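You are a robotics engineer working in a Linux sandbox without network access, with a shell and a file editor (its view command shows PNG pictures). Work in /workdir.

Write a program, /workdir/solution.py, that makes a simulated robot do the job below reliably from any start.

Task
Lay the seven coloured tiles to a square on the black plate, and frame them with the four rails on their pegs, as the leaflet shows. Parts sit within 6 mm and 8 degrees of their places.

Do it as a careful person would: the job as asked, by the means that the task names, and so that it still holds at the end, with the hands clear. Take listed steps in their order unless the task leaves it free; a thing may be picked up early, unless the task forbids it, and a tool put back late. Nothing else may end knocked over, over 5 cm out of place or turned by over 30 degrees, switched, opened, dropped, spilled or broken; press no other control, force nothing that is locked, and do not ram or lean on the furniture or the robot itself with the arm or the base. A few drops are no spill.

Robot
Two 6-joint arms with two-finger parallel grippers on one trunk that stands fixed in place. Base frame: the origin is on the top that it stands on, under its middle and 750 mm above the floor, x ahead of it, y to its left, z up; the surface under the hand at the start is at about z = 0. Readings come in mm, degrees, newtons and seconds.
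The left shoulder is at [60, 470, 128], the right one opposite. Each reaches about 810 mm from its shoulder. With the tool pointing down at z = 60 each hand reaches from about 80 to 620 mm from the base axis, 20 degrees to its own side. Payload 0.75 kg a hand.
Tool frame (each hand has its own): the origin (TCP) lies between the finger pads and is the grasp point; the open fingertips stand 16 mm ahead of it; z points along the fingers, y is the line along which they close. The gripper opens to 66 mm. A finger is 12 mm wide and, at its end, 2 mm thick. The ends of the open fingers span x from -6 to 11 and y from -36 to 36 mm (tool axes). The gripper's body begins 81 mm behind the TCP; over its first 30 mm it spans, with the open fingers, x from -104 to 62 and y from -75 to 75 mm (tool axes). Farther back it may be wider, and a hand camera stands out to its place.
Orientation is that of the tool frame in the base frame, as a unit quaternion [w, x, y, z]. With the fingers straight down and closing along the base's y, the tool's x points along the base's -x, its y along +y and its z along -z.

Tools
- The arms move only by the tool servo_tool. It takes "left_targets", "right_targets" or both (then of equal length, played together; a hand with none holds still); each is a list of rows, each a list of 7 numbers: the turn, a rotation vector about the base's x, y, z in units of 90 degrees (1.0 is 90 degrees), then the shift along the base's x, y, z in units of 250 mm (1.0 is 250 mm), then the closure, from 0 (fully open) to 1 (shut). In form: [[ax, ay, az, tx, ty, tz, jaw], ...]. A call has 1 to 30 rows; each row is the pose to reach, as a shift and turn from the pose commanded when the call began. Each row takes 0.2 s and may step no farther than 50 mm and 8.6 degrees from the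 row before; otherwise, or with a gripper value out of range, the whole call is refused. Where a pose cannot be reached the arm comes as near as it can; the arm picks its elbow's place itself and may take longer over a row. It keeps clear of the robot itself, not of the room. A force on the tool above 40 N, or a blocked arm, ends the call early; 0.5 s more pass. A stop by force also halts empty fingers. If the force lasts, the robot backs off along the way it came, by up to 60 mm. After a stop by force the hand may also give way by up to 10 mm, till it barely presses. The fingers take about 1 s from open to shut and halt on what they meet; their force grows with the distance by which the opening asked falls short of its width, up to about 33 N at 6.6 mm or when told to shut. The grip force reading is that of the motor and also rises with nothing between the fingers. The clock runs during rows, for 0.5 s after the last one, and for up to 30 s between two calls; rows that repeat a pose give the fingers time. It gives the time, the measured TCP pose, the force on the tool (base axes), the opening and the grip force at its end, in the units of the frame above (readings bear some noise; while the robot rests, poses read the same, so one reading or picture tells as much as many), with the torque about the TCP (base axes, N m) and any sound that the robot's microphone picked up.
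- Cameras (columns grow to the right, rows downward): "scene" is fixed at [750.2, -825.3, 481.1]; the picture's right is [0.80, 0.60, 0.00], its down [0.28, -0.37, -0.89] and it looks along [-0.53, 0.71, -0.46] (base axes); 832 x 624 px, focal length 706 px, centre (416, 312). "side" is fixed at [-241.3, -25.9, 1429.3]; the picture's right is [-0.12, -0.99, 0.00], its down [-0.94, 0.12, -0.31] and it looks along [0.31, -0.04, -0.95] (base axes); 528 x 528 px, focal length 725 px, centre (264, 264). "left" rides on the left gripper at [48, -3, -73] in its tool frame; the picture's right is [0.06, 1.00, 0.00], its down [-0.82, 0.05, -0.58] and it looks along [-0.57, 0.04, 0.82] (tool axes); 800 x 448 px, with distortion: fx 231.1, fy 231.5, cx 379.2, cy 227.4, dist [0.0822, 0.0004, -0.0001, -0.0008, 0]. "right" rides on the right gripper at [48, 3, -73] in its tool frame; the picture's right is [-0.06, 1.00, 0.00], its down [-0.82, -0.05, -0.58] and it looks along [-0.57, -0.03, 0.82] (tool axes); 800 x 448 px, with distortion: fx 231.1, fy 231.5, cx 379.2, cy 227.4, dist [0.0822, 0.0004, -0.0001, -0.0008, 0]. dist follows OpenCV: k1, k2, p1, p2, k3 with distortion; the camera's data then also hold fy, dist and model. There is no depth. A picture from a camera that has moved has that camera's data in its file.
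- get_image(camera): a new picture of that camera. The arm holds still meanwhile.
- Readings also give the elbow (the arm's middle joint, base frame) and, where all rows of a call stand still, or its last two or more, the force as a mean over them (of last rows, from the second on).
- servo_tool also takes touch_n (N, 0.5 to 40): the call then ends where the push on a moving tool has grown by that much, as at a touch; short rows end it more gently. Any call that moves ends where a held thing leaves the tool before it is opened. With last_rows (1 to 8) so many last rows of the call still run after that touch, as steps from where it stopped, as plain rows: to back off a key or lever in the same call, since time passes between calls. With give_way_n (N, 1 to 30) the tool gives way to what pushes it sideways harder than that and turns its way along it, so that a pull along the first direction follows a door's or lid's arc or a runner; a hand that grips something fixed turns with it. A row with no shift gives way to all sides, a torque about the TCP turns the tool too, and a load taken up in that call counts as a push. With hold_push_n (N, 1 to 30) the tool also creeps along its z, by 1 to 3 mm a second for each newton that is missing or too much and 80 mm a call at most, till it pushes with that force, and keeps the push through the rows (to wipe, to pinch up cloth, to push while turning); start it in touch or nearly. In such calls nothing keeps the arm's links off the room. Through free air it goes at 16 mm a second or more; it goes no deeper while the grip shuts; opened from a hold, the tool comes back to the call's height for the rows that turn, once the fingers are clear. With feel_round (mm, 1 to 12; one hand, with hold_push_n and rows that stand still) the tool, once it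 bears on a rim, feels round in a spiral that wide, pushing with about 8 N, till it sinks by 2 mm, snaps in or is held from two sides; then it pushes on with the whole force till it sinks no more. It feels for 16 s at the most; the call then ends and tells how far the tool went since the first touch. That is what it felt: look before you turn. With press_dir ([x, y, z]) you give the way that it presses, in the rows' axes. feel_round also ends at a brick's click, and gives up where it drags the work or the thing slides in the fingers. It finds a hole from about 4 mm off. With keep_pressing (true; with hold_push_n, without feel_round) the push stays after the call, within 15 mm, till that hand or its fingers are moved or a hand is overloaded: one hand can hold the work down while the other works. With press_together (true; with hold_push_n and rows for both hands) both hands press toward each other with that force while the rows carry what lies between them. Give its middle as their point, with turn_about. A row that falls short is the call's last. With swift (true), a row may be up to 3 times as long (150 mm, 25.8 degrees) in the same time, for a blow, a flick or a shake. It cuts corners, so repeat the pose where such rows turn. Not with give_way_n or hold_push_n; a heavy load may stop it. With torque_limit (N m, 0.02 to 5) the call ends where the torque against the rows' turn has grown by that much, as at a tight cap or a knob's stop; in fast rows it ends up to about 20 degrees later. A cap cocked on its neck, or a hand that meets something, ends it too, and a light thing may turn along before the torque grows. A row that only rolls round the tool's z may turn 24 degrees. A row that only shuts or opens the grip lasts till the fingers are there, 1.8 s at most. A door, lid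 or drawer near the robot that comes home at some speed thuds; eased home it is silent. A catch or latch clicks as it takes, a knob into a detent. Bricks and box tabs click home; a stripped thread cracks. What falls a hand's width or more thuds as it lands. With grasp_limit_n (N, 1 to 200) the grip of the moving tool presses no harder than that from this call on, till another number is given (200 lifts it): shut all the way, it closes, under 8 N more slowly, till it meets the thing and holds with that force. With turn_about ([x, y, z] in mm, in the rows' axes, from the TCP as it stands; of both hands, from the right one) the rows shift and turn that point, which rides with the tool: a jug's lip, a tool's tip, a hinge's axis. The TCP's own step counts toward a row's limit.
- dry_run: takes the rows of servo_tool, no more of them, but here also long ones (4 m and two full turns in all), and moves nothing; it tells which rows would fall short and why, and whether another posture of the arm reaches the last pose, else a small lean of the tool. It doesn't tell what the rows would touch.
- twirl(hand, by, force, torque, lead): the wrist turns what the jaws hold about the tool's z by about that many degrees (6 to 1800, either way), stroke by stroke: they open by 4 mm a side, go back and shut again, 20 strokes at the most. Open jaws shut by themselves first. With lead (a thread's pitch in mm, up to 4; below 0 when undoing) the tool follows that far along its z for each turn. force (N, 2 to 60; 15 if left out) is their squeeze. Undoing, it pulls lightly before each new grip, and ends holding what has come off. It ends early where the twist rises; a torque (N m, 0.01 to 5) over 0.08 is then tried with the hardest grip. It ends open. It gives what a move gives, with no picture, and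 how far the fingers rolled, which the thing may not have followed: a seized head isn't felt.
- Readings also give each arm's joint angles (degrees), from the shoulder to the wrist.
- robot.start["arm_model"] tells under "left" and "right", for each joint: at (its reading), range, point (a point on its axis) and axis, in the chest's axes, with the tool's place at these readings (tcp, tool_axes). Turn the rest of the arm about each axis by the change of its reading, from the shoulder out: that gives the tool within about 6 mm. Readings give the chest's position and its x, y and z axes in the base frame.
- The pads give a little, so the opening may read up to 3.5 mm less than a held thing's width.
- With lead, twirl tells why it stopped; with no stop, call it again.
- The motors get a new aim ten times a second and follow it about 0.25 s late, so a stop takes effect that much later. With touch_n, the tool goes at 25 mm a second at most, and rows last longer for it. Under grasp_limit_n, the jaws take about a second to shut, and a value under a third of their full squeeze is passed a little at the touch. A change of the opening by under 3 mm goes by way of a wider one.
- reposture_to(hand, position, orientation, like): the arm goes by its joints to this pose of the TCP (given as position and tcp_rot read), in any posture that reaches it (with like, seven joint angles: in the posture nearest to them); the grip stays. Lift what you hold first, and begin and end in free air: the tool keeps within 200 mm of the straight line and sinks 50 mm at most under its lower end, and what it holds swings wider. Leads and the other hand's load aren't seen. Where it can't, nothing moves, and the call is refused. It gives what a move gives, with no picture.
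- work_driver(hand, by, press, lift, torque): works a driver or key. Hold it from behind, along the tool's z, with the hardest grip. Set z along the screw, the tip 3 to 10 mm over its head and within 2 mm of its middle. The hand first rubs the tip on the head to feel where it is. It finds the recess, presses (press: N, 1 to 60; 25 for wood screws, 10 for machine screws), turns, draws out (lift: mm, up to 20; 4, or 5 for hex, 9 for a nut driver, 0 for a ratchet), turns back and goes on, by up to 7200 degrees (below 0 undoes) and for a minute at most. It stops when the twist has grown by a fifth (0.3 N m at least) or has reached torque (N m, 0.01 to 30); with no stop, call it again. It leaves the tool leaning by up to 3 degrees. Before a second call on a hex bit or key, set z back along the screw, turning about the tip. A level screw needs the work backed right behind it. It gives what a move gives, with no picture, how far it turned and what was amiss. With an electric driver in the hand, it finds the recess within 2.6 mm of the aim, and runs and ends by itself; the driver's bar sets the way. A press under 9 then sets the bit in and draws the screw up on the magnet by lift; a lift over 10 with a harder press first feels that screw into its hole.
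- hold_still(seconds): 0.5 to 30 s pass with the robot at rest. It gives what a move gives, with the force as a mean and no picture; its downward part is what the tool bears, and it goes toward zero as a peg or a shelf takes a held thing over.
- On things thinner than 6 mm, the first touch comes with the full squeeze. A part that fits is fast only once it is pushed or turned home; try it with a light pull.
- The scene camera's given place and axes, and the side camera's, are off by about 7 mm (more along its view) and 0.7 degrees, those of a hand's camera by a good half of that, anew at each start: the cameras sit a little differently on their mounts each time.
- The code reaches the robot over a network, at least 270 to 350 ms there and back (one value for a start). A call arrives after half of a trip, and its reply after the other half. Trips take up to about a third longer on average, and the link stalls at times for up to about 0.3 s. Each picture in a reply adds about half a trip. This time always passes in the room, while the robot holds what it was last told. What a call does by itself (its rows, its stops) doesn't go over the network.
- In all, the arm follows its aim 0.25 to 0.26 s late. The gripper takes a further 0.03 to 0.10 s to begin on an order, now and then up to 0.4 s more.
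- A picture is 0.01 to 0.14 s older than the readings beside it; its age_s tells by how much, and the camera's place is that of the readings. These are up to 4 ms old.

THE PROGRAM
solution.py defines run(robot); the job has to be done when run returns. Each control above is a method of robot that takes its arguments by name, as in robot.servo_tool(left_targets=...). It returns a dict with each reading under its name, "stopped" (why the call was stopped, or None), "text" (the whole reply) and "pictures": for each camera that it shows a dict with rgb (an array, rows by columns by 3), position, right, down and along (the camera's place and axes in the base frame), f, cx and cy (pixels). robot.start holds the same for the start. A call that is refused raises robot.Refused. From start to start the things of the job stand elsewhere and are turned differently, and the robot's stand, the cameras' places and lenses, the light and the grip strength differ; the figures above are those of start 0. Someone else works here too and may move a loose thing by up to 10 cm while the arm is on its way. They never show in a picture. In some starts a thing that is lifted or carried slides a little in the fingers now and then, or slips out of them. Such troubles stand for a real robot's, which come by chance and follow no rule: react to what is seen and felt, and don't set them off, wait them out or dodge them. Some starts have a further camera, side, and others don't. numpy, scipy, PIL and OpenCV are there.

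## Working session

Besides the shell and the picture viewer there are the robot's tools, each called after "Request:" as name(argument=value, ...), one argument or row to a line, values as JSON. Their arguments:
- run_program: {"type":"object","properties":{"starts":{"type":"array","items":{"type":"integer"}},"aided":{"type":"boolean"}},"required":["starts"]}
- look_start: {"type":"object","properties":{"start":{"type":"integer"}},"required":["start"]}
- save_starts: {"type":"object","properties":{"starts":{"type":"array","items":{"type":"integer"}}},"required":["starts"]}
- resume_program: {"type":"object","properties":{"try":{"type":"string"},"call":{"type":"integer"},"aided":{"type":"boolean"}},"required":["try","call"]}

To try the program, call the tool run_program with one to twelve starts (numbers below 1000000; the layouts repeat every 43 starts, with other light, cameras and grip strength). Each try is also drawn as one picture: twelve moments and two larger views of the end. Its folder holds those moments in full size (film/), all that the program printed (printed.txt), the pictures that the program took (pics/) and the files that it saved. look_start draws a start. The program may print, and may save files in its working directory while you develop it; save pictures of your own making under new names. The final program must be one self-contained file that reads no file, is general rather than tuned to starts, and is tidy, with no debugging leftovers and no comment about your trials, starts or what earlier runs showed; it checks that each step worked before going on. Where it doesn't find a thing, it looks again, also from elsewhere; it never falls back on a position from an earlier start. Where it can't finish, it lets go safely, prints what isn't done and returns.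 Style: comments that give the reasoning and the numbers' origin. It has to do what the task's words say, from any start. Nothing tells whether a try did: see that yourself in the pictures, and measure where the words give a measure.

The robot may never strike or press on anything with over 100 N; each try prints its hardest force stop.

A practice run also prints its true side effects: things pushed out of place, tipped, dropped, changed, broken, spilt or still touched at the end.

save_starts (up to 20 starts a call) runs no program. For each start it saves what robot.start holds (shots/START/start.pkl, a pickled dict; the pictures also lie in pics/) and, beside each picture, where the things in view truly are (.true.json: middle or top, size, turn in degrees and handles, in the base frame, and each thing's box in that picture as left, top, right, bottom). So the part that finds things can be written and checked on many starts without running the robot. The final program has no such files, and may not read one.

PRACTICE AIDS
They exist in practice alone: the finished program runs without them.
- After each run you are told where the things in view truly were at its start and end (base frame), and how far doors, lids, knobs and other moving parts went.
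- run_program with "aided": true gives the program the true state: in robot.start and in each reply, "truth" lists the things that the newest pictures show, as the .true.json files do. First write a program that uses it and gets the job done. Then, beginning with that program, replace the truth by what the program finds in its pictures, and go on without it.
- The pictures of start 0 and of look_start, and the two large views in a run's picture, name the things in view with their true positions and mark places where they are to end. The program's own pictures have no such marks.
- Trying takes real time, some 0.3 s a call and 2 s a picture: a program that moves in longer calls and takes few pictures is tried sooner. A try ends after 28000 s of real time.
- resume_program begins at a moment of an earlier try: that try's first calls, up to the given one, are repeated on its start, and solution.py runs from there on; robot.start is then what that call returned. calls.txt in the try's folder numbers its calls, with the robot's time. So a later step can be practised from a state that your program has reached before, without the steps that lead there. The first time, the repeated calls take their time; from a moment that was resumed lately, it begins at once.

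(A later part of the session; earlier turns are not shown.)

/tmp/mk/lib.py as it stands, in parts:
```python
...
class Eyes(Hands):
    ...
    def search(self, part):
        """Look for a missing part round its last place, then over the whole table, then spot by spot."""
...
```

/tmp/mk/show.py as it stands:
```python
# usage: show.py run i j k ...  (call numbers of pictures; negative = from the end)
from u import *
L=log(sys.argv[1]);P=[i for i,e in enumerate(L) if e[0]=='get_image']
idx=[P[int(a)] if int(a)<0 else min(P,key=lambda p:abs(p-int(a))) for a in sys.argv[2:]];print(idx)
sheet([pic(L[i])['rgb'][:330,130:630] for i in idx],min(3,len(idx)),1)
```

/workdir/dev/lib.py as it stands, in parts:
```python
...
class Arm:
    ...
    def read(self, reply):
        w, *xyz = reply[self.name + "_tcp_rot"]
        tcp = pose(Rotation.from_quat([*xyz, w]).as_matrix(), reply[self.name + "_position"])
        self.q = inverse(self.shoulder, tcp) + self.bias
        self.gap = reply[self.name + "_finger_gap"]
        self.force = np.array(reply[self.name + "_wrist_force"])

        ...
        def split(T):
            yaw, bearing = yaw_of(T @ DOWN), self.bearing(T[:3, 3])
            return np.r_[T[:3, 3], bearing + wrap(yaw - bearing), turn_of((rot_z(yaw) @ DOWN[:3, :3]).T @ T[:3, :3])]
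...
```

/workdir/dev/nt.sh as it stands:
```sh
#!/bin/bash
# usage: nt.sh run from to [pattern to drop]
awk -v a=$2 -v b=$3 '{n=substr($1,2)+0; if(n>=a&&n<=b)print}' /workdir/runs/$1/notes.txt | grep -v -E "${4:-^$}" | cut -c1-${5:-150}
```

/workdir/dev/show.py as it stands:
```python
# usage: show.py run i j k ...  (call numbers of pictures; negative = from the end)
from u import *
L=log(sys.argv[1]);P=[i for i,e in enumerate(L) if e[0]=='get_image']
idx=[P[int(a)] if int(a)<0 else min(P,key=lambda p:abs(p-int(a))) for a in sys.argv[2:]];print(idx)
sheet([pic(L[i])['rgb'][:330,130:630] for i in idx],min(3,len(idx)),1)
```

View /workdir/v/a.png

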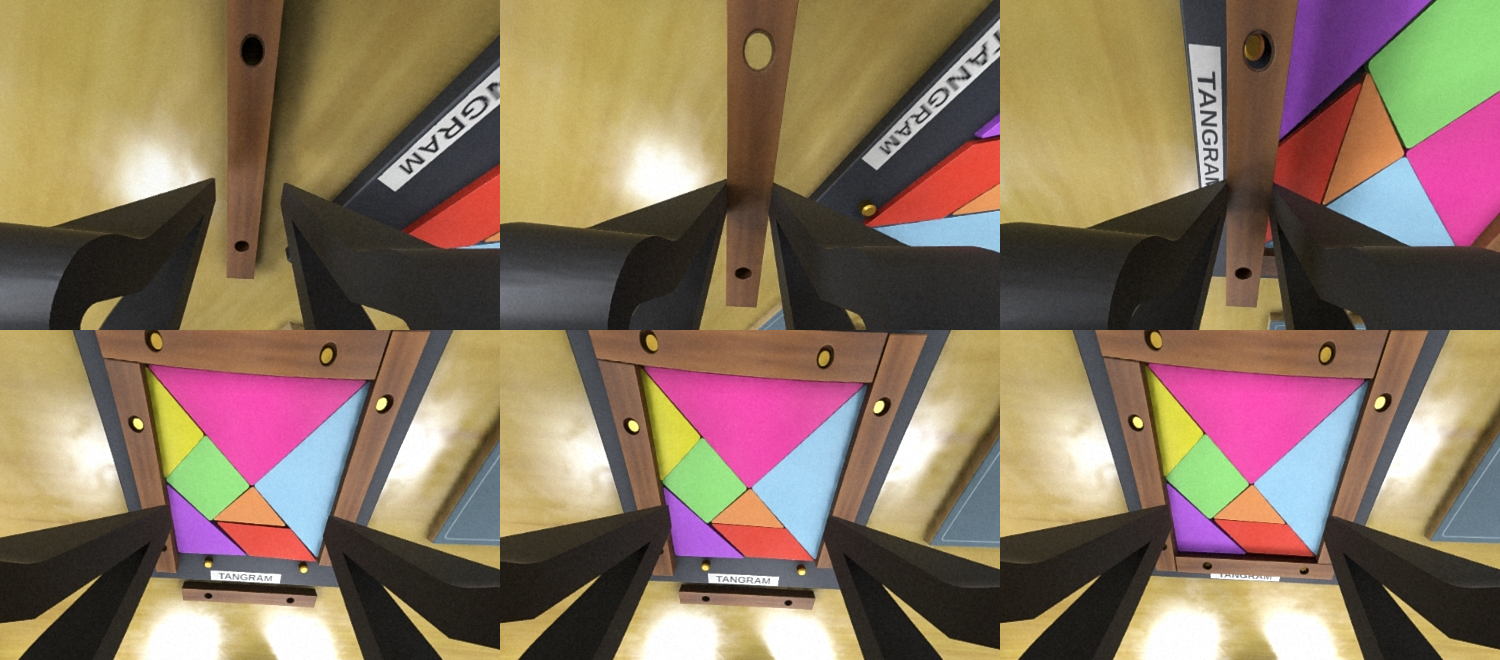

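```bash
cd /workdir && grep -E "overhang|nudge|fetch|TROUBLE" runs/034_start31/notes.txt | tail -18 | cut -c1-140; dev/nt.sh 034_start31 570 733 "plate|laid |measure|rehearse" 150 | cut -c1-120 | grep -E "entry|seat|held" | awk '/held/{h=$0;next} /entry/{sub(/^[^ ]* */,"",h); printf "\n%s | %s", $0, substr(h,10,42); next} {sub(/^[^ ]* */,""); printf " | %s", $0}' | sed 's/  */ /g' | cut -c1-230; echo; dev/nt.sh 034_start31 560 680 | grep inspected | tail -20
```

```text
[283] fetch yellow left 0.0 0.0
[308] fetch orange left 0.0 0.0
[333] nudge orange 0 left 0.61 0.0 at 0.0 from [-2.06  2.71  0.58  0.08]
[347] nudge orange 1 left 0.5 0.0 at -1.5 from [-5.62 -0.92  0.77  0.82]
[364] fetch red right 4.74 0.35
[391] fetch purple left 0.0 0.0
[418] fetch green left 0.13 0.0
[444] nudge purple 1 left 2.72 1.2 at -9.0 from [-3.93  2.26  0.74 -0.36]
[459] nudge yellow 0 left 3.09 1.2 at 10.5 from [1.45 2.64 0.6  1.23]
[475] nudge red 3 left 0.56 1.2 at 0.0 from [-2.58 -0.95  0.9  -0.6 ]
[493] nudge purple 0 left 0.66 1.2 at -1.5 from [ 2.32  2.37  0.78 -0.55]
[510] overhang [0.7, 0.47, -2.05, -1.84]
[529] fetch rail left 0.0 0.0
[558] overhang [0.55, 0.52, -2.11, -1.76]
[595] fetch rail left 0.0 0.0
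[663] TROUBLE a rail does not go onto its pegs
[678] overhang [0.43, 0.44, -2.17, -1.64]
[678] fetch rail left 0.0 0.0

[612] entry [0. 0.] [-0.41 -1.62 0.98] [ 1.2 -3. 1.8] | [ 0.57 0.03 1.03 -0.03 0.03 0.25] 1.0
[616] entry [0. 0.] [-0.77 -0.9 1.15] [ 1.1 -3. 2.3] | [ 0.54 0.05 0.98 -0.01 0.01 0.25] 0.9 | seat 3.0 [-0.62 -1.9 9.54] [ 0.3 -1.2 16.8]
[621] entry [0. 0.] [-0.4 -0.67 1.07] [ 0.7 -3.3 1.5] | [ 0.65 0.06 1.11 0.01 -0.57 0.26] 0.9 | seat 3.0 [ 0.18 -1.86 9.56] [-0.3 0.7 17.2]
[626] entry [0.9 0. ] [-1.07 -0.77 0.99] [ 1.2 -1.8 1.1] | [ 0.75 0.01 1.03 0.01 -0.78 0.09] 0.9 | seat 3.0 [-0.8 -1.32 9.22] [-0.4 -0.1 16.9]
[632] entry [0. 0.9] [ 0.09 -0.17 0.7 ] [ 1.1 -1.3 -0.3] | [ 0.82 0.03 1.19 0.01 -1.17 0. ] 0.9 | seat 3.0 [-0.13 -0.04 8.31] [-0.5 3.5 14.1]
[637] entry [-0.9 0. ] [-0.94 -1.08 1.29] [ 1.3 -4.2 1.1] | [ 0.9 0.04 -1.2 0.02 -1.18 0.19] 0.9
[641] entry [-0. -0.9] [-0.88 -1.4 1.2 ] [-1. -0.1 0. ] | [ 0.87 0.06 -1.11 -0.01 -1.26 0.21] 0.9
[645] entry [1.5 0. ] [-1.71 -0.82 1.41] [ 1. -0.7 0.7] | [ 0.91 0.06 -1.09 0. -1.42 0.22] 0.8
[649] entry [0.46 1.43] [-0.91 -1.35 0.86] [ 2.2 -3.7 -0.3] | [ 0.85 0.04 -1.2 -0.02 -1.44 0.18] 0.9
[653] entry [-1.21 0.88] [-0.76 -2.34 1.92] [ 1. -2.9 1.9] | [ 0.85 0.04 -1.24 0. -1.36 0.15] 0.9
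[658] entry [-1.21 -0.88] [0.08 0.11 1.04] [ 1.6 -4.6 0.8] | [ 0.77 0.05 -2.11 -0. -1.55 0.33] 0.9 | seat 3.0 [ 0.64 -0.95 8.4 ] [ 1.2 -1.3 14.3]
[663] entry [ 0.46 -1.43] [-1.01 -2.68 2.17] [ 0.6 -3.6 1.9] | [ 1.04 0.03 -0.98 0. -1.65 0.19] 0.9
[696] entry [0. 0.] [-0.31 -1.26 1.27] [ 0.8 -1.7 -0.9] | [ 0.07 -0.06 0.2 0.02 0.79 -0.23] 0.9 | seat 3.0 [ 0.04 -2.23 9.01] [ 0.2 0.4 16.5]
[701] entry [0. 0.] [-0.15 0.64 -0.06] [-0.2 1.2 1.2] | [-0.22 -0.02 0.66 -0.02 1.02 -0.21] 0.9 | seat 3.0 [-0.03 0.85 7.86] [ 2. -2.6 6.6]
[706] entry [0. 0.] [-1.05 -2.01 1.22] [ 1.3 -4. 4. ] | [-0.22 -0.03 0.94 -0. 1.09 -0.13] 0.9
[710] entry [0.9 0. ] [-1.52 -1.29 0.93] [ 0.5 -1.5 0.7] | [-0.28 -0.03 0.88 -0.03 1.25 -0. ] 0.9
[714] entry [0. 0.9] [-0.7 0.69 -0.21] [ 0.8 -1. 0. ] | [-0.24 -0.04 1.01 -0.02 1.32 0.07] 0.9 | seat 3.0 [-0.93 0.26 1.85] [ 1.3 -1.7 2.5] | seat -2.0 [-0.84 -0.1 1.58] [ 0. 0.4 15.8] | seated [-0.77 1.63 1.24 -0.13] 0.47

[678]   inspected pink [ 0.99 -1.16  0.53  0.03] 0.06 False
[678]   inspected blue [ 1.37 -0.85  0.68 -0.18] 0.01 False
[678]   inspected yellow [ 1.32 -1.7   0.14  0.23] 0.05 False
[678]   inspected orange [ 1.71 -1.2   0.48  0.02] 0.01 False
[678]   inspected red [ 1.86 -0.77  0.78 -0.37] 0.06 False
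[678]   inspected purple [ 1.24 -2.42  0.57 -0.28] 0.05 False
[678]   inspected green [ 1.57 -1.51  0.52  0.04] 0.05 False
[678]   inspected rail [ 0.46 -0.01  0.23 -0.1 ] 0.04 False
[678]   inspected rail [ 0.21 -0.17  0.51  0.11] 0.03 False
[678]   inspected rail [-0.12  0.54 -0.1  -0.43] 0.09 False
```

```bash
cd /workdir && grep -E "overhang|nudge|fetch|TROUBLE|pushed" runs/034_start26/notes.txt | tail -52 | cut -c1-130; dev/nt.sh 034_start26 672 680 | grep inspected | tail -9
```

```text
[260] nudge pink 1 left 0.69 0.0 at 0.0 from [-0.41  0.95  0.55 -0.18]
[269]   pushed 10.8 10.8 height 2.03 gave [-0.07 -0.74  0.17] force [-1.6  3.7 -1.1]
[276] fetch blue left 0.0 0.0
[304] nudge blue 1 left 0.22 1.2 at 0.0 from [-3.08  2.26  1.03 -0.13]
[311]   pushed 17.79 17.4 height 2.2 gave [0.17 0.63 0.12] force [-0.5  2.2 -0.2]
[318] nudge pink 0 left 0.27 1.2 at 0.0 from [ 0.74  2.3   0.75 -0.19]
[325]   pushed 13.2 12.7 height 3.4 gave [-1.19 -0.01  0.12] force [-2.4  4.  -1.2]
[332] nudge blue 1 left 0.28 1.8 at 1.5 from [-0.85  0.09  0.81 -0.79]
[339]   pushed 12.95 12.1 height 2.7 gave [-0.09 -0.11 -0.02] force [ 0.6 -1.4  3.2]
[346] fetch yellow left 0.34 0.0
[379] nudge yellow 1 left 0.73 0.0 at 1.5 from [-3.    0.46  0.71 -0.62]
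[386]   pushed 14.15 13.9 height 3.04 gave [0.02 0.14 0.11] force [ 1.3 -1.5 -1.8]
[416] fetch orange left 1.5 1.5
[447] nudge orange 0 left 0.64 0.0 at 0.0 from [-3.71  4.53  0.96 -0.25]
[456]   pushed 21.37 21.1 height 2.58 gave [-0.3 -0.3  0.2] force [-0.1  1.  -1.1]
[463] nudge orange 1 left 0.56 0.0 at 0.0 from [-9.83 -1.78  1.05  1.11]
[470]   pushed 24.41 23.9 height 4.25 gave [ 0.33 -0.52  0.07] force [ 0.1 -0.2  0. ]
[477] fetch red right 1.08 0.35
[503] fetch purple left 0.0 0.0
[530] fetch green left 0.0 0.0
[555] nudge purple 0 left 0.4 1.2 at -1.5 from [-1.55  4.27  0.92  0.37]
[563]   pushed 20.64 21.1 height 3.06 gave [-0.09  0.57  0.22] force [-2.   2.2 -1.8]
[571] nudge yellow 0 left 2.59 1.2 at 10.5 from [-0.69  3.06  0.93 -0.3 ]
[579]   pushed 13.34 13.9 height 2.67 gave [-0.55 -0.27  0.19] force [ 0.3  1.5 -1.8]
[587] nudge purple 1 left 2.75 1.2 at -9.0 from [-2.22 -1.96  0.92 -0.34]
[594]   pushed 13.64 13.9 height 2.09 gave [-0.42 -0.23 -0.01] force [-0.6 -0.4 -1. ]
[601] nudge red 3 left 0.47 1.2 at 6.0 from [ 0.31 -1.51  1.2  -1.91]
[609]   pushed 12.03 12.1 height 2.45 gave [-1.36 -0.78  0.4 ] force [ 0.6 -1.  -2. ]
[616] nudge yellow 0 left 2.44 1.8 at 10.5 from [ 1.37  2.28  0.43 -0.84]
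[623]   pushed 16.68 17.1 height 2.83 gave [-0.78 -1.09 -0.01] force [-0.2  0.1 -1.8]
[631] nudge red 3 left 0.58 1.8 at 3.0 from [-0.7  -2.54  0.95 -1.4 ]
[639]   pushed 13.77 13.9 height 1.66 gave [-2.69 -0.8  -0.21] force [ 1.9 -4.8  0.3]
[646] nudge purple 0 left 0.3 1.8 at -1.5 from [1.48 1.12 0.84 0.5 ]
[657]   pushed 11.19 10.8 height 1.78 gave [-0.59 -0.41 -0.11] force [ 2.6 -2.6  0. ]
[665] nudge purple 1 left 2.45 1.8 at -9.0 from [-0.31 -3.38  1.01  0.42]
[672]   pushed 12.1 11.8 height 3.09 gave [-2.42 -1.08  0.12] force [-0.9  0.6 -1.5]
[679] overhang [0.66, 0.69, 1.85, 0.75]
[679] TROUBLE the tiles do not close up enough for the last rails
[687] nudge yellow 0 left 1.93 1.2 at 10.5 from [ 1.    1.42  0.59 -1.9 ]
[695]   pushed 15.33 14.9 height 1.23 gave [-0.5   0.21 -0.4 ] force [ 4.  -5.2  0. ]
[703] nudge red 3 left 0.45 1.2 at 15.0 from [ 1.08 -2.15  1.12 -2.92]
[712]   pushed 8.13 8.1 height 2.64 gave [-1.5  -1.11 -0.11] force [-0.6  1.7 -0.6]
[719] nudge yellow 0 left 2.35 1.8 at 10.5 from [ 1.3  -0.12  0.55 -0.58]
[729]   pushed 10.23 9.9 height 0.95 gave [ 0.14  0.01 -0.01] force [ 2.5 -2.9  0.8]
[737] nudge red 3 left 0.5 1.8 at 3.0 from [-0.63 -0.82  1.27 -1.55]
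[744]   pushed 14.15 13.9 height 3.95 gave [-0.03 -0.03  0.19] force [-0.2 -1.  -1. ]
[751] nudge purple 1 left 3.1 1.2 at -9.0 from [ 0.05 -1.9   1.08 -0.7 ]
[758]   pushed 8.79 8.1 height 2.19 gave [ 0.17 -1.12 -0.15] force [-1.   2.9  0.1]
[765] overhang [0.75, 0.53, -0.19, -2.89]
[785] fetch rail left 0.0 0.0
[837] overhang [0.3, 0.64, 0.09, -2.47]
[863] fetch rail left 0.0 0.0
[679]   inspected pink [ 1.19 -1.34  1.12  0.06] 0.06 False
[679]   inspected blue [ 1.61 -1.14  1.14 -0.14] 0.05 False
[679]   inspected yellow [ 1.02  1.45  0.61 -1.93] 0.04 False
[679]   inspected orange [ 2.06 -1.06  0.73 -2.6 ] 0.01 False
[679]   inspected red [ 1.26 -2.04  1.14 -3.29] 0.06 False
[679]   inspected purple [ 0.94 -3.23  0.85  0.02] 0.06 False
[679]   inspected green [ 2.94 -0.4   0.81  0.  ] 0.02 False
[679]   inspected rail [ 0.22  0.35  0.58 -0.05] 0.02 False
[679]   inspected rail [-0.32 -0.42  0.17  0.05] 0.01 False
```

```bash
cd /workdir && cat src/p3_arm.py
```

```text
# ---------------------------------------------------------------------- arms

OPEN = 66.0
# Friction lets a joint rest this far short of its command, with the wrist 500 mm out.
JOINT_PLAY = np.array([0.16, 1.0, 0.54, 0.24, 0.29, 0.22]) * DEG
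STROKE = 35.0       # a descent this long, slowing down, ends within about 0.6 mm of where it last did



class Arm:
    """One arm, driven in terms of the true pose of its fingertips."""

    def __init__(self, robot, name):
        self.robot, self.name = robot, name
        self.side = 1 if name == "left" else -1
        self.shoulder = np.array([60.0, 470.0 * self.side, 128.0])
        self.mount = flat(-2.0, 0, 0, -TCP_TO_TIP - 1.5) @ tool_camera(self.side)
        self.tint = np.ones(3)          # the camera's colour cast
        self.errors = np.zeros(15)      # 6 joint zeros, 3 of the foot's place, 6 of the tip's pose
        self.bias = np.zeros(6)         # joint angles behind the camera's pose, less those read
        self.heading = np.zeros(6)      # each joint's last direction
        self.read(robot.start)
        self.command = forward(self.shoulder, self.q + self.lead(self.q))
        self.jaw = 1 - min(self.gap / OPEN, 1.0)

    def read(self, reply):
        w, *xyz = reply[self.name + "_tcp_rot"]
        tcp = pose(Rotation.from_quat([*xyz, w]).as_matrix(), reply[self.name + "_position"])
        self.q = inverse(self.shoulder, tcp) + self.bias
        self.gap = reply[self.name + "_finger_gap"]
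        self.force = np.array(reply[self.name + "_wrist_force"])

    def hand_at(self, q, errors=None):
        e = self.errors if errors is None else errors
        return forward(self.shoulder + e[6:9], q + e[:6]) @ flat(2.0, 0, 0, TCP_TO_TIP) @ twist(e[9:])

    @property
    def hand(self):
        return self.hand_at(self.q)

    def joints_for(self, T):
        e = self.errors
        return inverse(self.shoulder + e[6:9], T @ inv(flat(2.0, 0, 0, TCP_TO_TIP) @ twist(e[9:]))) - e[:6]

    def reaches(self, T):
        q = self.joints_for(T)
        return bool(np.all(q > JOINT_LOW) and np.all(q < JOINT_HIGH))

    def bearing(self, point):
        return np.arctan2(*(point[:2] - self.shoulder[:2])[::-1])

    def lead(self, q):
        """How far each joint's command has to be ahead: its sag under gravity and its friction."""
        lever = ((rot_y(q[1]) @ UPPER_ARM)[0] + FOREARM * np.sin(q[1] + q[2])) / 500
        sag = np.array([0, -1.14 * lever, -0.27 * np.sin(q[1] + q[2]), 0, 0, 0]) * DEG
        return sag + self.heading * JOINT_PLAY * (1, max(1.2 * lever - 0.2, 0.3), 1, 1, 1, 1)

    def rows(self, poses):
        return [[*map(float, turn_of(T[:3, :3] @ self.command[:3, :3].T) / (90 * DEG)),
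                 *map(float, (T[:3, 3] - self.command[:3, 3]) / 250), float(self.jaw)] for T in poses]

    def send(self, targets, **options):
        """Command TCP poses, cut into rows of a legal length. Returns why it stopped, if it did."""
        poses, last = [], self.command
        for T in targets:
            shift, swing = T[:3, 3] - last[:3, 3], turn_of(T[:3, :3] @ last[:3, :3].T)
            count = int(max(norm(shift) / 49, norm(swing) / (8.4 * DEG))) + 1
            poses += [pose(turn(swing * k) @ last[:3, :3], last[:3, 3] + shift * k)
                      for k in np.arange(1, count + 1) / count]
            last = T
        for i in range(0, len(poses), 20):      # 20 rows turn by less than 180 degrees
            reply = self.robot.servo_tool(**{self.name + "_targets": self.rows(poses[i:i + 20])}, **options)
            self.command = poses[i:i + 20][-1]
            self.read(reply)
            if reply["stopped"]:
                self.heading = np.zeros(6)
                self.settle(1.0)
                return reply["stopped"]
        return None

    def settle(self, trust):
        """Rows count from a command that is never reported: infer it from where the arm rests."""
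        inferred = forward(self.shoulder, self.q + self.lead(self.q))
        self.command = self.command @ twist(trust * twist_of(inv(self.command) @ inferred))

    def follow(self, path, trust=1.0, rest=False, **options):
        """Go through joint angles; trust says how much of the final miss is taken as lasting.

        While its command stays ahead, the arm creeps on by 1 to 3 mm, most of all when the
        jaws move. With rest, the command comes back to where the joints are free of strain.
        """
        targets, before = [], self.q
        for q in path:
            self.heading = np.clip(self.heading + (q - before) / (0.15 * DEG), -1, 1)
            aim = q + self.lead(q)
            aim[2] = max(aim[2], JOINT_LOW[2] - 5 * DEG)
            targets.append(forward(self.shoulder, aim))
            before = q
        if rest:
            self.heading = np.zeros(6)
            targets.append(forward(self.shoulder, before + self.lead(before)))
        stopped = self.send(targets, **options)
        self.settle(trust)
        return stopped

    def line(self, A, B, step):
        """Poses along the straight line from A to B, turning the way that the wrist can."""
        def split(T):
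            yaw, bearing = yaw_of(T @ DOWN), self.bearing(T[:3, 3])
            return np.r_[T[:3, 3], bearing + wrap(yaw - bearing), turn_of((rot_z(yaw) @ DOWN[:3, :3]).T @ T[:3, :3])]
        a, b = split(A), split(B)
        count = int(max(norm((b - a)[:3]) / step, norm((b - a)[3:]) / (7 * DEG))) + 1
        return [pose(rot_z(v[3]) @ DOWN[:3, :3] @ turn(v[4:]), v[:3]) for v in np.linspace(a, b, count + 1)[1:]]

    def go(self, *poses, step=35.0, **options):
        path = sum((self.line(A, B, step) for A, B in zip((self.hand,) + poses, poses)), [])
        return self.follow([self.joints_for(T) for T in path], **options)

    def rise(self, height):
        """Back out along the fingers, gently, since they may be close beside something; then straight up."""
        out = [self.hand @ flat(0, 0, 0, -d) for d in (3.5, 11)]
        up = [raised(out[1], k * max(height - 11, 0)) for k in (0.45, 1)]
        return self.follow([self.joints_for(T) for T in out + up], trust=0.5)

    def relax(self):
        """Stay where the hand is, without pressing on whatever it touches."""
        self.follow([], trust=0.0, rest=True)

    def land(self, T, trust, slant=np.zeros(3)):
        """Come down on T, with every joint arriving from the same side each time. Returns the miss.

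        slant is how far to the side the hand still is, for each millimetre of height.
        """
        q = self.joints_for(T)
        # Shoulder and elbow both have to move well, else one of them sticks.
        change = q - self.joints_for(raised(T, 5))
        share = np.clip(change[2] / change[1], 0.5, 2)
        back = (forward(self.shoulder, q - 0.01 * np.array([0, 1, share, 0, -1 - share, 0]))
                - forward(self.shoulder, q))[:3, 3]
        back = max((STROKE * (back / back[2] + k * slant) for k in (1, 1.4, 0.7)),
                   key=lambda back: min(*abs(q - self.joints_for(moved(T, back)))[1:3], 1.2 * DEG))
        down = [self.joints_for(moved(T, k * back)) for k in (1, 0.74, 0.5, 0.3, 0.15, 0.06, 0)]
        aside = np.array([1, 0, 0, 1.5, 0, 1.5]) * DEG
        hand = self.hand
        climb = T[2, 3] + STROKE - hand[2, 3]
        up = [self.joints_for(raised(hand, k * climb)) for k in ((0.2, 0.6, 1) if climb > 22 else ())]
        stopped = self.follow(up + [down[0] - aside, down[0] - aside / 2] + down, trust, rest=True)
        if stopped:
            raise Trouble(f"the {self.name} hand was stopped on its way down: {stopped}")
        return self.hand[:3, 3] - T[:3, 3]

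    def aim_gap(self, gap):
        """The opening to ask for in the rows to come."""
        self.jaw = float(np.clip(1 - gap / OPEN, 0, 1))

    def set_gap(self, gap):
        self.aim_gap(gap)
        self.send([self.command])

    def lengthen(self, length):
        """Take the fingertips as that much farther out; the camera stays where it is."""
        self.errors[11] += length
        self.mount = flat(0, 0, 0, -length) @ self.mount

    def would_reach(self, way, poses):
        """The robot's own word on whether, coming by that way, it reaches the poses without meeting itself."""
        rows = self.rows([forward(self.shoulder, self.joints_for(T)) for T in way + poses])
        text = self.robot.dry_run(**{self.name + "_targets": rows})["text"]
        short = text.partition("fall short")[2].partition("(")[0].replace(",", " ").split()
        return not any(word.isdigit() and int(word) > len(way) for word in short)

    def look(self):
        picture = self.robot.get_image(camera=self.name)["pictures"][self.name]
        u, _, v = np.linalg.svd(np.array([picture["right"], picture["down"], picture["along"]]).T)
        q = inverse(self.shoulder, pose(u @ v, picture["position"]) @ inv(tool_camera(self.side)))
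        # The picture's pose is steadier than the readings, and has a zero of its own.
        self.bias = self.bias + 0.4 * (q - self.q)
        self.q = q
        return Shot(self, picture, q)
```

```bash
cd /workdir && cat > dev/ent.py <<'E'
import glob,re,sys,numpy as np
vec=lambda s:[np.array(x.split(),float) for x in re.findall(r'\[([-\d. e]+)\]',s)][1:]
rows=[];pairs=[]
for d in sorted(glob.glob('runs/0[2-9]*')):
    if int(d[5:8])<int(sys.argv[1]): continue
    try: L=open(d+'/notes.txt').read().split('\n')
    except: continue
    k=0;prev=None;nr=0
    for i,l in enumerate(L):
        if ' fetch rail' in l: k=0;prev=None
        if ' seated ' in l: nr+=1
        if ' move ' in l: yaw=float(l.split(']')[2].split()[0]);arm=l.split()[2]
        if '  entry' in l:
            s,m,f=vec(l);ok=np.nan
            if 'seat 3.0' in L[i+1]: ok=vec(L[i+1])[0][2]<6
            c,sn=np.cos(np.radians(yaw)),np.sin(np.radians(yaw));e=s+m[:2]
            rows.append((arm=='left',nr,k,*m,c*e[0]+sn*e[1],-sn*e[0]+c*e[1],ok,*e))
            if prev is not None: pairs.append(np.r_[prev,m])
            prev=m;k+=1
R=np.array(rows,float);P=np.array(pairs);np.set_printoptions(precision=2,suppress=True,linewidth=150)
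print(len(R),'corr',[round(np.corrcoef(P[:,i],P[:,3+i])[0,1],2) for i in range(3)])
for a in (0,1):
  for nr in range(4):
    r=R[(R[:,0]==a)&(R[:,1]==nr)]
    if len(r)<2: continue
    f=r[r[:,2]==0];g=r[r[:,8]==1];b=r[r[:,8]==0]
    print('left' if a else 'right',nr,'n',len(r),'first',len(f),'ok first',np.nansum(f[:,8]),'miss',r[:,3:6].mean(0),r[:,3:6].std(0),'| good',len(g),g[:,9:11].mean(0),'bad',len(b),b[:,9:11].mean(0) if len(b) else '')
for a in (0,1):
    r=R[R[:,0]==a];g=r[r[:,8]==1];b=r[r[:,8]==0]
    print('hand frame good',g[:,6:8].mean(0),g[:,6:8].std(0),'bad',b[:,6:8].mean(0),b[:,6:8].std(0))
t=R[~np.isnan(R[:,8])];n=np.hypot(t[:,9],t[:,10])
for lo,hi in((0,.4),(.4,.7),(.7,1),(1,1.4),(1.4,3)): s=(n>=lo)&(n<hi);print(lo,hi,s.sum(),t[s,8].mean().round(2))
E
python3 dev/ent.py 30
```

```text
172 corr [np.float64(0.15), np.float64(0.3), np.float64(0.06)]
right 0 n 24 first 13 ok first 7.0 miss [-0.1   0.27  0.87] [0.69 0.61 1.64] | good 12 [-0.06 -0.12] bad 4 [0.16 0.8 ]
right 1 n 34 first 23 ok first 18.0 miss [-0.14 -0.04  0.1 ] [0.62 0.54 0.55] | good 24 [-0.23 -0.07] bad 8 [0.25 0.35]
right 2 n 13 first 8 ok first 6.0 miss [-0.45  0.19  0.83] [0.57 0.66 0.8 ] | good 8 [-0.26  0.06] bad 3 [-0.29 -0.22]
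right 3 n 15 first 11 ok first 8.0 miss [-0.47 -0.16  0.41] [0.62 0.5  0.62] | good 11 [-0.52  0.06] bad 3 [ 0.04 -0.59]
left 0 n 28 first 13 ok first 7.0 miss [-0.01 -0.29  0.64] [1.09 0.69 1.03] | good 14 [-0.25  0.1 ] bad 6 [-0.06 -0.53]
left 1 n 2 first 2 ok first 2.0 miss [-0.14  0.55 -0.62] [0.27 0.01 0.04] | good 2 [-0.14  0.55] bad 0 
left 2 n 18 first 11 ok first 9.0 miss [-0.07  0.11  0.56] [0.62 0.66 0.67] | good 11 [-0.06  0.18] bad 4 [0.47 0.38]
left 3 n 38 first 6 ok first 3.0 miss [-0.73 -0.84  1.03] [0.62 0.79 1.22] | good 11 [-0.46 -0.18] bad 9 [-0.67 -0.51]
hand frame good [0.04 0.09] [0.52 0.59] bad [ 0.04 -0.34] [0.69 0.43]
hand frame good [-0.01 -0.21] [0.76 0.59] bad [ 0.19 -0.45] [0.76 0.67]
0 0.4 22 0.91
0.4 0.7 30 0.67
0.7 1 38 0.68
1 1.4 33 0.7
1.4 3 7 0.57
```

```bash
cd /workdir && sed -n '/^def part_sightings/,$p' src/p5_parts.py; python3 dev/show.py 034_start25 550 552 554 557 561 594
```

```text
def part_sightings(shot, part, T, reach, bodies, lifted):
    """The edges of the part, and rims of its holes, that this picture shows; and how many it should.

    A lying tile's sides are in shade, so its top face stands out. A rail's or a lifted
    tile's are nearly as bright as the top, and there the silhouette is the clear line.
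    """
    M = inv(shot.camera) @ T
    eye = inv(M)[:3, 3]
    facing = part.normals @ eye - part.offsets > 0
    silhouette = lifted or part.is_rail

    def in_view(points):
        return shot.shows(apply(T, points), [body for body in bodies if body is not part])

    points, (side, face) = part.edge_points, part.edge_faces.T
    along, outward = np.cross(part.normals[side], part.normals[face]), part.normals[side] + silhouette * part.normals[face]
    # Where something nearer to the camera comes close to an edge, its outline would pass for that edge.
    nearer = outward * (1, 1, 0) * np.sign((eye - points) * outward @ (1, 1, 0))[:, None]
    clear = (facing[side] != facing[face] if silhouette else face == -2) & in_view(points) & in_view(points + 2.5 * nearer)
    points, along, outward, wanted = points[clear], along[clear], outward[clear], clear.sum()
    inner = at_height(np.vstack([0.3 * part.samples, 0.7 * part.samples]), part.height / (1 + (T[2, 2] < 0.9)))
    inner = inner[in_view(inner)]
    if not wanted or len(inner) < 4:
        return [], wanted
    rgb = shot.colours(shot.pixels(apply(M, inner))[None])[0]
    rgb = rgb[coloured(shot, rgb, part.name, slack=float(reach < 7 or lifted)) > 0.5]
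    if len(rgb) < 0.25 * len(inner):
        return [], wanted
    own = np.median(rgb, axis=0)
    index, planes, _ = shot.trace(M, points, along, outward, reach,
                                  lambda a, b: same(a, own, silhouette) * (1 - 0.65 * same(b, own)))
    sightings = [(shot, shot.camera, points[index], planes, np.full(len(index), 0.5))]
    if part.is_rail and reach < 7 and norm(eye) < 260 and abs(eye[2] - part.height / 2) > 0.35 * norm(eye):
        outward = np.tile(at_height(ring(1, 10), 0), (2, 1))
        points = at_height(np.repeat(HOLES, 10, axis=0), part.height * facing[-2]) + HOLE_RADIUS * outward
        clear = in_view(points)
        points, outward = points[clear], outward[clear]
        index, planes, count = shot.trace(M, points, np.cross((0, 0, 1), outward), outward, min(reach, 4),
                                          lambda a, b: same(b, own, True) * (1 - same(a, b)))
        sightings.append((shot, shot.camera, points[index], planes, np.full(len(index), 1.0)))
        wanted += count
    return sightings, wanted


def covers(shots, part, bodies):
    """Whether the part's colour is there, all over the face that it is taken to show."""
    points = apply(part.T, at_height(np.vstack([0.4 * part.samples, 0.8 * part.samples]), part.height))
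    found = [coloured(shot, shot.colours(shot.project(points)[None])[0], part.name, slack=1.0)
             [shot.shows(points, [body for body in bodies if body is not part])] for shot in shots]
    return bool(found) and np.mean(np.concatenate(found + [[0]]) > 0.5) > 0.8


def fit_part(shots, part, prior, doubt, reaches, bodies=(), lifted=False):
    """The part's pose, the share of its visible outline that bears it out, and what doubt remains, in mm."""
    T = prior
    for reach in reaches:
        found = [part_sightings(shot, part, T, reach, bodies, lifted) for shot in shots]
        T, information, miss = fit_pose(T, sum((f[0] for f in found), []), prior, doubt, max(0.6, reach / 4))
    support = np.sum(abs(miss) < 1.0) / max(sum(f[1] for f in found), 15)
    variance = np.diag(inv(information + inv(doubt)))
    return T, support, np.sqrt(variance[0] + variance[1] + 30 ** 2 * variance[5])
[550, 552, 554, 557, 561, 594]
```

View /workdir/v/a.png

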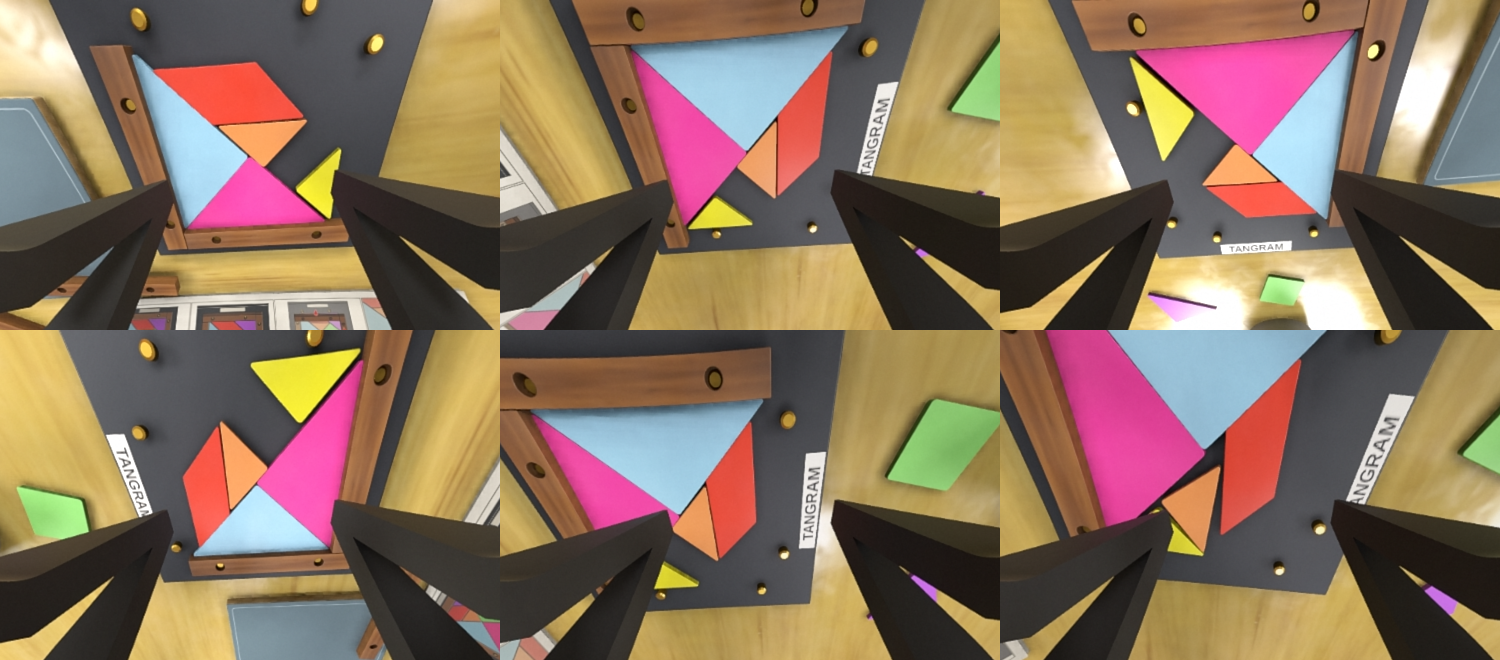

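```bash
cd /workdir && python3 - <<'E'
import glob,re
for d in sorted(glob.glob('runs/03[0-9]*')):
    try: L=open(d+'/notes.txt').read().split('\n')
    except: continue
    for i,l in enumerate(L):
        m=re.search(r'inspected (\w+) .* True',l)
        if m:
            ms=[x.split('tilt')[1].split()[1] for x in L[max(0,i-70):i] if f'measure {m.group(1)}' in x][-3:]
            print(d[5:],l[:70],ms)
E
sed -n '/^def coloured/,/^def /p' src/p2_camera.py; grep -n -B2 -A14 "^COLOURS\|^HUES" src/p*.py | cut -c1-170
```

```text
030_start130 [617]   inspected red [ 2.   -1.75 -0.03 -1.02] 0.01 True ['0.54', '0.55', '0.52']
030_start132 [653]   inspected red [ 1.63 -0.92  0.15  0.99] 0.04 True ['0.45', '0.54', '0.59']
030_start136 [739]   inspected yellow [ 0.77 -2.53  0.34  0.07] 0.04 True ['0.18', '0.17', '0.18']
030_start136 [739]   inspected purple [ 2.25 -2.79  0.   -1.  ] 0.04 True ['0.5', '0.48', '0.48']
030_start152 [419]   inspected orange [-2.41  1.53 -0.04 -0.21] 0.02 True ['0.17', '0.09']
030_start163 [773]   inspected red [ 0.97 -1.37  0.05  0.14] 0.01 True ['0.58', '0.58', '0.57']
034_start25 [557]   inspected orange [-3.43  1.11 -0.05  4.35] 0.02 True ['0.13', '0.11', '0.1']
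034_start31 [730]   inspected purple [ 1.09 -2.49 -0.   -0.28] 0.0 True ['0.57', '0.58', '0.58']
034_start32 [637]   inspected red [ 1.74 -0.1   0.09  0.36] 0.02 True ['0.5', '0.55', '0.52']
034_start39 [913]   inspected red [ 1.44 -1.61  0.09  0.84] 0.03 True ['0.49', '0.54', '0.55']
034_start41 [639]   inspected red [ 1.71 -1.16 -0.05 -0.83] 0.02 True ['0.53', '0.56', '0.56']
src/p5_parts.py-14-RAIL_HOMES = [flat(0, 0, k * np.pi / 2) @ flat(73.4, 9.1, np.pi / 2, PLATE_TOP) for k in (0, 3, 1, 2)]
src/p5_parts.py-15-# Hue range, least saturation, and range of brightness over the table's, after white balance.
src/p5_parts.py:16:COLOURS = {"red": (-6, 13, 0.4, 0.6, 9), "orange": (19, 32, 0.3, 0.93, 9), "rail": (17, 32, 0.28, 0.2, 0.9),
src/p5_parts.py-17-           "table": (36, 50, 0.25, 0.45, 9), "yellow": (55, 72, 0.4, 0.7, 9), "green": (85, 120, 0.18, 0.7, 9),
src/p5_parts.py-18-           "blue": (150, 215, 0.1, 0.88, 9), "purple": (270, 310, 0.3, 0.55, 9), "pink": (316, 345, 0.35, 0.6, 9),
src/p5_parts.py-19-           "board": (160, 215, 0.1, 0.4, 0.9)}
src/p5_parts.py-20-
src/p5_parts.py-21-
src/p5_parts.py-22-def coloured(shot, rgb, name, slack=0.0):
src/p5_parts.py-23-    """How well colours of this picture suit the named thing, from 0 to 1; slack widens the ranges."""
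src/p5_parts.py-24-    hsv = cv2.cvtColor(np.float32(rgb / shot.arm.tint).reshape(1, -1, 3), cv2.COLOR_RGB2HSV).reshape(rgb.shape)
src/p5_parts.py-25-    first, last, saturation, dim, bright = COLOURS[name]
src/p5_parts.py-26-    off = abs(wrap(hsv[..., 0] - (first + last) / 2, 360)) - (last - first) / 2 - 12 * slack
src/p5_parts.py-27-    light = hsv[..., 2] / shot.light
src/p5_parts.py-28-    return ramp(off, 3, -1) * ramp(hsv[..., 1] / saturation + slack / 2, 0.7, 1.1) * \
src/p5_parts.py-29-        ramp(np.minimum(light - dim, bright - light) + 0.4 * slack, -0.06, 0.04)
src/p5_parts.py-30-
```

```bash
cd /workdir && cat > dev/close.py <<'E'
import glob,re,sys,numpy as np
vec=lambda s:[np.array(x.split(),float) for x in re.findall(r'\[([-\d. e]+)\]',s)][1:]
for d in sorted(glob.glob('runs/'+sys.argv[1]+'*')):
    L=open(d+'/notes.txt').read().split('\n')
    g=[i for i,l in enumerate(L) if 'fetch green' in l]
    if not g: continue
    out=[]
    for i in range(g[-1],len(L)):
        l=L[i]
        if ' nudge ' in l:
            w=l.split();a=vec(l)[0];nx=[x for x in L[i:] if 'inspected '+w[2] in x]
            b=vec(nx[0])[0] if nx else a*0
            out.append(f"{w[2][0]}{w[3]}({a[0]:.1f},{a[1]:.1f},{a[3]:.0f}>{b[0]:.1f},{b[1]:.1f},{b[3]:.0f})" if len(sys.argv)>2 else w[2][0]+w[3])
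        if 'overhang' in l: out.append('|'+','.join(l.split(',')[2:])+'|')
    print(d[5:],' '.join(out))
E
python3 dev/close.py 034 v | cut -c1-420
```

```text
034_start12 y0(1.4,3.7,0>0.8,-2.3,-0) p0(-3.1,3.3,0>-3.1,-1.5,-1) p1(-3.1,-1.5,-1>2.0,-1.0,-1) r1(0.4,-0.6,-2>2.1,-1.1,-0) | -1.22, -1.92]| | -1.34, -1.84]| | -1.25, -1.92]|
034_start20 p0(-2.6,3.9,1>-3.8,-2.6,0) p1(-3.8,-2.6,0>0.9,-2.4,-1) r3(-1.0,-2.5,-2>0.9,-2.8,-2) y0(0.1,1.2,-1>0.3,-3.0,0) r3(0.6,-2.6,-2>1.2,-2.4,-2) y0(0.7,0.1,-2>0.2,-3.1,-0) | -2.06, -0.01]| r3(0.6,-2.4,-1>2.0,-1.4,-1) | -0.87, -0.7]|
034_start26 p0(-1.6,4.3,0>-2.3,-1.9,-0) y0(-0.7,3.1,-0>-0.8,-2.9,0) p1(-2.2,-2.0,-0>2.5,-0.5,-0) r3(0.3,-1.5,-2>2.3,-1.9,-3) y0(1.4,2.3,-1>-0.7,-3.8,-0) r3(-0.7,-2.5,-1>1.9,-2.1,-4) p0(1.5,1.1,0>-0.3,-3.4,0) p1(-0.3,-3.4,0>0.9,-3.2,0) | 1.85, 0.75]| y0(1.0,1.4,-2>1.4,-1.8,-0) r3(1.1,-2.1,-3>2.1,-2.0,-3) y0(1.3,-0.1,-1>1.1,-2.2,-0) r3(-0.6,-0.8,-2>3.5,0.3,-0) p1(0.1,-1.9,-1>2.3,-1.7,0) | -0.19, -2.89]| | 0.09, -2.47]|
034_start27 p0(-2.7,4.4,0>-3.4,-2.2,0) p1(-3.4,-2.2,0>1.3,-1.8,-0) y0(-0.6,1.8,-0>0.1,-2.4,-0) r3(-0.2,-2.2,-1>1.1,-2.7,-3) r3(1.1,-2.7,-3>1.5,-2.5,-3) y0(1.0,0.4,0>-0.6,-3.1,0) | -2.1, 0.6]| r3(0.3,-2.3,-2>1.5,-2.6,-3) r3(1.5,-2.6,-3>1.8,-2.3,-3) | -0.7, 0.23]| r3(0.7,-2.7,-3>3.0,-0.9,-1) | -0.68, -0.88]|
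034_start28 p0(-2.3,4.4,-0>-3.3,-2.2,-0) p1(-3.3,-2.2,-0>1.3,-1.6,-0) y0(-0.1,1.5,1>-0.1,-2.6,0) r1(0.6,-1.0,-1>2.6,-1.3,-1) | -1.61, -1.73]| | -1.66, -1.6]|
034_start30 r1(-4.2,-1.6,1>2.1,-1.4,-1) p1(-4.0,2.7,-0>2.3,2.9,0) p0(2.3,2.9,0>0.8,-2.6,1) y0(0.1,1.6,1>0.9,-2.3,0) | -2.92, -1.39]| | -2.9, -1.41]|
034_start31 p1(-3.9,2.3,-0>2.3,2.5,-1) y0(1.4,2.6,1>1.2,-1.8,0) r3(-2.6,-0.9,-1>1.9,-1.0,-0) p0(2.3,2.4,-1>1.3,-2.6,-0) | -2.05, -1.84]| | -2.11, -1.76]| | -2.17, -1.64]|
034_start32 r3(-4.7,0.4,-0>2.1,0.4,1) p0(-3.7,3.9,0>-4.9,-1.9,-1) p1(-4.9,-1.9,-1>1.8,-1.6,-1) y0(1.6,2.4,0>1.5,-2.0,-0) | -1.74, -1.79]| | -1.82, -1.8]|
034_start37 p0(-2.2,3.8,-0>-2.2,-2.1,-1) p1(-2.2,-2.1,-1>2.6,0.7,-1) r1(-1.9,-1.6,-1>2.1,-1.6,-1) y0(0.1,1.6,-0>0.8,-2.4,0) p1(0.7,-0.7,-2>3.8,0.1,-0) p0(3.8,0.1,-0>1.2,-2.5,-1) | -2.9, -1.41]| | -2.99, -1.3]| | -2.86, -1.32]|
034_start39 p0(-3.1,3.8,-0>-3.7,-2.9,-0) p1(-3.7,-2.9,-0>2.1,-1.1,-0) y0(5.3,2.6,1>8.2,-2.5,0) g2(2.7,0.1,0>-0.2,-1.9,-1) p1(0.2,-1.6,-1>1.5,-1.4,-1) r1(0.4,-1.0,-0>3.5,-0.5,-1) g2(1.8,0.5,0>-0.7,-1.4,-1) g3(-0.7,-1.4,-1>-0.0,-3.2,-0) g1(-0.0,-3.2,-0>-1.4,-2.3,2) r1(-0.2,-0.4,1>1.9,-1.0,1) y0(-1.7,-0.1,1>-0.0,-2.7,0) | -0.75, -0.33]| | -0.91, -0.41]|
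034_start41 p1(-3.5,3.5,-0>2.2,3.6,-1) p0(2.2,3.6,-1>1.2,-1.7,-1) y0(1.2,2.5,-1>1.8,-1.5,-0) r1(-0.8,-2.0,-1>2.5,-1.6,-1) y0(1.4,-0.3,-1>1.6,-1.9,0) | -2.09, -1.15]| | -2.01, -1.13]|
```

```bash
cd /workdir && grep -E "inspected yellow|nudge|fetch|relocate|turn over|TROUBLE" runs/034_start39/notes.txt | awk '{n=substr($1,2)+0; if(n>400)print}' | cut -c1-100 | head -70
```

```text
[411] TROUBLE the orange tile slipped out of the fingers
[422]   inspected yellow [-0.13  3.01  0.9   0.48] 0.01 False
[422] fetch orange left 0.67 0.0
[447]   inspected yellow [-0.15  3.04  0.9   0.48] 0.01 False
[447] nudge orange 1 left 0.4 0.0 at 3.0 from [-3.48  2.23  0.73 -2.16]
[462]   inspected yellow [-0.17  3.04  0.87  0.46] 0.01 False
[462] nudge orange 0 left 0.74 0.0 at 0.0 from [0.38 2.6  0.66 0.44]
[478]   inspected yellow [-0.12  3.04  0.87  0.42] 0.01 False
[478] nudge orange 1 left 0.5 0.6 at -1.5 from [-3.47 -1.65  0.7   0.7 ]
[494]   inspected yellow [-0.14  2.99  0.93  0.45] 0.0 False
[496] fetch red right 1.16 0.0
[511] TROUBLE the right hand was stopped on its way down: stopped in row 6 (right hand): the held th
[513] TROUBLE the red tile slipped out of the fingers
[519] relocate red left 0.0 0.0 to [240. 155.   0.] 90.0
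[542]   inspected yellow [-0.14  3.03  0.88  0.43] 0.01 False
[543] turn over left [392.86 297.5   65.  ] -150.0 [ -7.97  48.35  73.96 -40.79 119.94 141.41]
[566] relocate red left 3.12 3.12 to [140. 105.   0.] 30.0
[584] fetch red left 0.0 0.0
[609]   inspected yellow [-0.17  3.05  0.83  0.45] 0.01 False
[609] fetch purple left 0.0 0.0
[634]   inspected yellow [-0.18  3.05  0.84  0.46] 0.01 False
[634] fetch green left 0.0 0.0
[659]   inspected yellow [ 3.    3.36 -1.28  0.61] 0.04 False
[659] nudge purple 0 left 0.53 1.2 at -1.5 from [-3.08  3.77  0.98 -0.22]
[680]   inspected yellow [ 2.86  3.51 -1.38  0.34] 0.05 False
[680] nudge purple 1 left 2.65 1.2 at -9.0 from [-3.71 -2.9   0.73 -0.02]
[695]   inspected yellow [5.34 2.57 0.37 0.69] 0.02 False
[695] nudge yellow 0 left 2.83 1.2 at 10.5 from [5.34 2.57 0.37 0.69]
[710]   inspected yellow [ 8.23 -2.53  0.28  0.35] 0.02 False
[710] nudge green 2 left 0.6 1.2 at 0.0 from [2.67 0.05 3.44 0.03]
[724]   inspected yellow [-1.72 -3.42  0.49  1.55] 0.01 False
[724] nudge purple 1 left 3.07 1.8 at -9.0 from [ 0.19 -1.58  0.79 -0.79]
[738]   inspected yellow [-1.73 -3.44  0.56  1.59] 0.01 False
[738] nudge red 1 left 0.43 1.2 at 1.5 from [ 0.37 -1.04  0.71 -0.43]
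[752]   inspected yellow [-1.82 -2.18  0.55  1.31] 0.01 False
[752] nudge green 2 left 0.64 1.8 at 0.0 from [1.81 0.47 3.36 0.13]
[766]   inspected yellow [-2.83 -2.92  0.44  1.97] 0.01 False
[766] nudge green 3 left 3.03 1.2 at -4.5 from [-0.66 -1.42  3.24 -1.47]
[780]   inspected yellow [-2.33 -2.87  0.28  2.02] 0.01 False
[780] nudge green 1 left 1.65 1.2 at 3.0 from [-0.01 -3.25  3.02 -0.14]
[795]   inspected yellow [-3.22 -1.1   0.53  1.66] 0.01 False
[795] nudge red 1 left 0.44 1.8 at -1.5 from [-0.19 -0.38  0.93  0.89]
[809]   inspected yellow [-1.68 -0.08  0.49  0.7 ] 0.02 False
[809] nudge yellow 0 left 2.99 1.8 at 10.5 from [-1.68 -0.08  0.49  0.7 ]
[824]   inspected yellow [-0.01 -2.74  0.53  0.07] 0.03 False
[824] fetch rail left 3.96 0.0
[858]   inspected yellow [ 0.12 -2.76  0.52 -0.03] 0.02 False
[861] relocate rail right 3.5 3.5 to [152.5 -82.5   0. ] -90.0
[881] fetch rail right 0.0 0.0
[913]   inspected yellow [ 0.35 -3.11 -0.12 -0.08] 0.02 False
```

```bash
cd /workdir && dev/nt.sh 034_start39 640 660 "plate|laid |rehearse" 140 | grep -E "staging|land|release|green|yellow"; python3 dev/show.py 034_start39 634 650 657 659 710 824
```

```text
[641]   land [ 0.01 -0.31 -0.84] force [-0.2  1.6 -0.8]
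[645]   held green [-0.8   0.78  0.29 -0.85 -0.72 -0.19] 0.78 0.86 gap 43.5
[647]   held green [-1.04  0.97  0.03 -1.42 -1.39  0.04] 0.92 1.0 gap 43.5
[647]   staging 1.2 [0. 0.] room 0.59 -0.55 5.64
[647]   staging 5.16 [0.5  0.75] room 1.47 4.83 0.93
[647]   staging 7.96 [0.5  0.75] room 1.47 20.0 1.07
[649]   held green [-0.88  0.86  0.34 -1.8  -1.83  0.11] 0.92 0.89 gap 43.5
[649]   staging 1.2 [0. 0.] room 1.08 -0.74 6.38
[649]   staging 5.53 [0.5 0.5] room 1.69 4.5 0.71
[649]   staging 8.33 [0.5 0.5] room 1.69 20.0 0.85
[651]   land [ 0.9  -0.5  -0.37] room 1.46 3.1 [0.21 1.2  5.15 0.12] force [-1.5  2.2 -0.8]
[652]   release 1.5 tips [ 1.09 33.86 20.67]
[653]   released 47.5 tips [ 0.99 33.66 20.77]
[659]   measure yellow [312.14  78.89  12.72] 0.42 tilt 0.04 0.76 0.37 [0.76 0.7  0.6  0.53]
[659]   measure green [277.69  56.89  15.21] 90.16 tilt 0.02 0.73 0.25 [0.72 0.76 0.74 0.73]
[659]   inspected yellow [ 3.    3.36 -1.28  0.61] 0.04 False
[659]   inspected green [0.61 2.57 1.21 0.34] 0.02 False
[634, 649, 656, 659, 710, 824]
```

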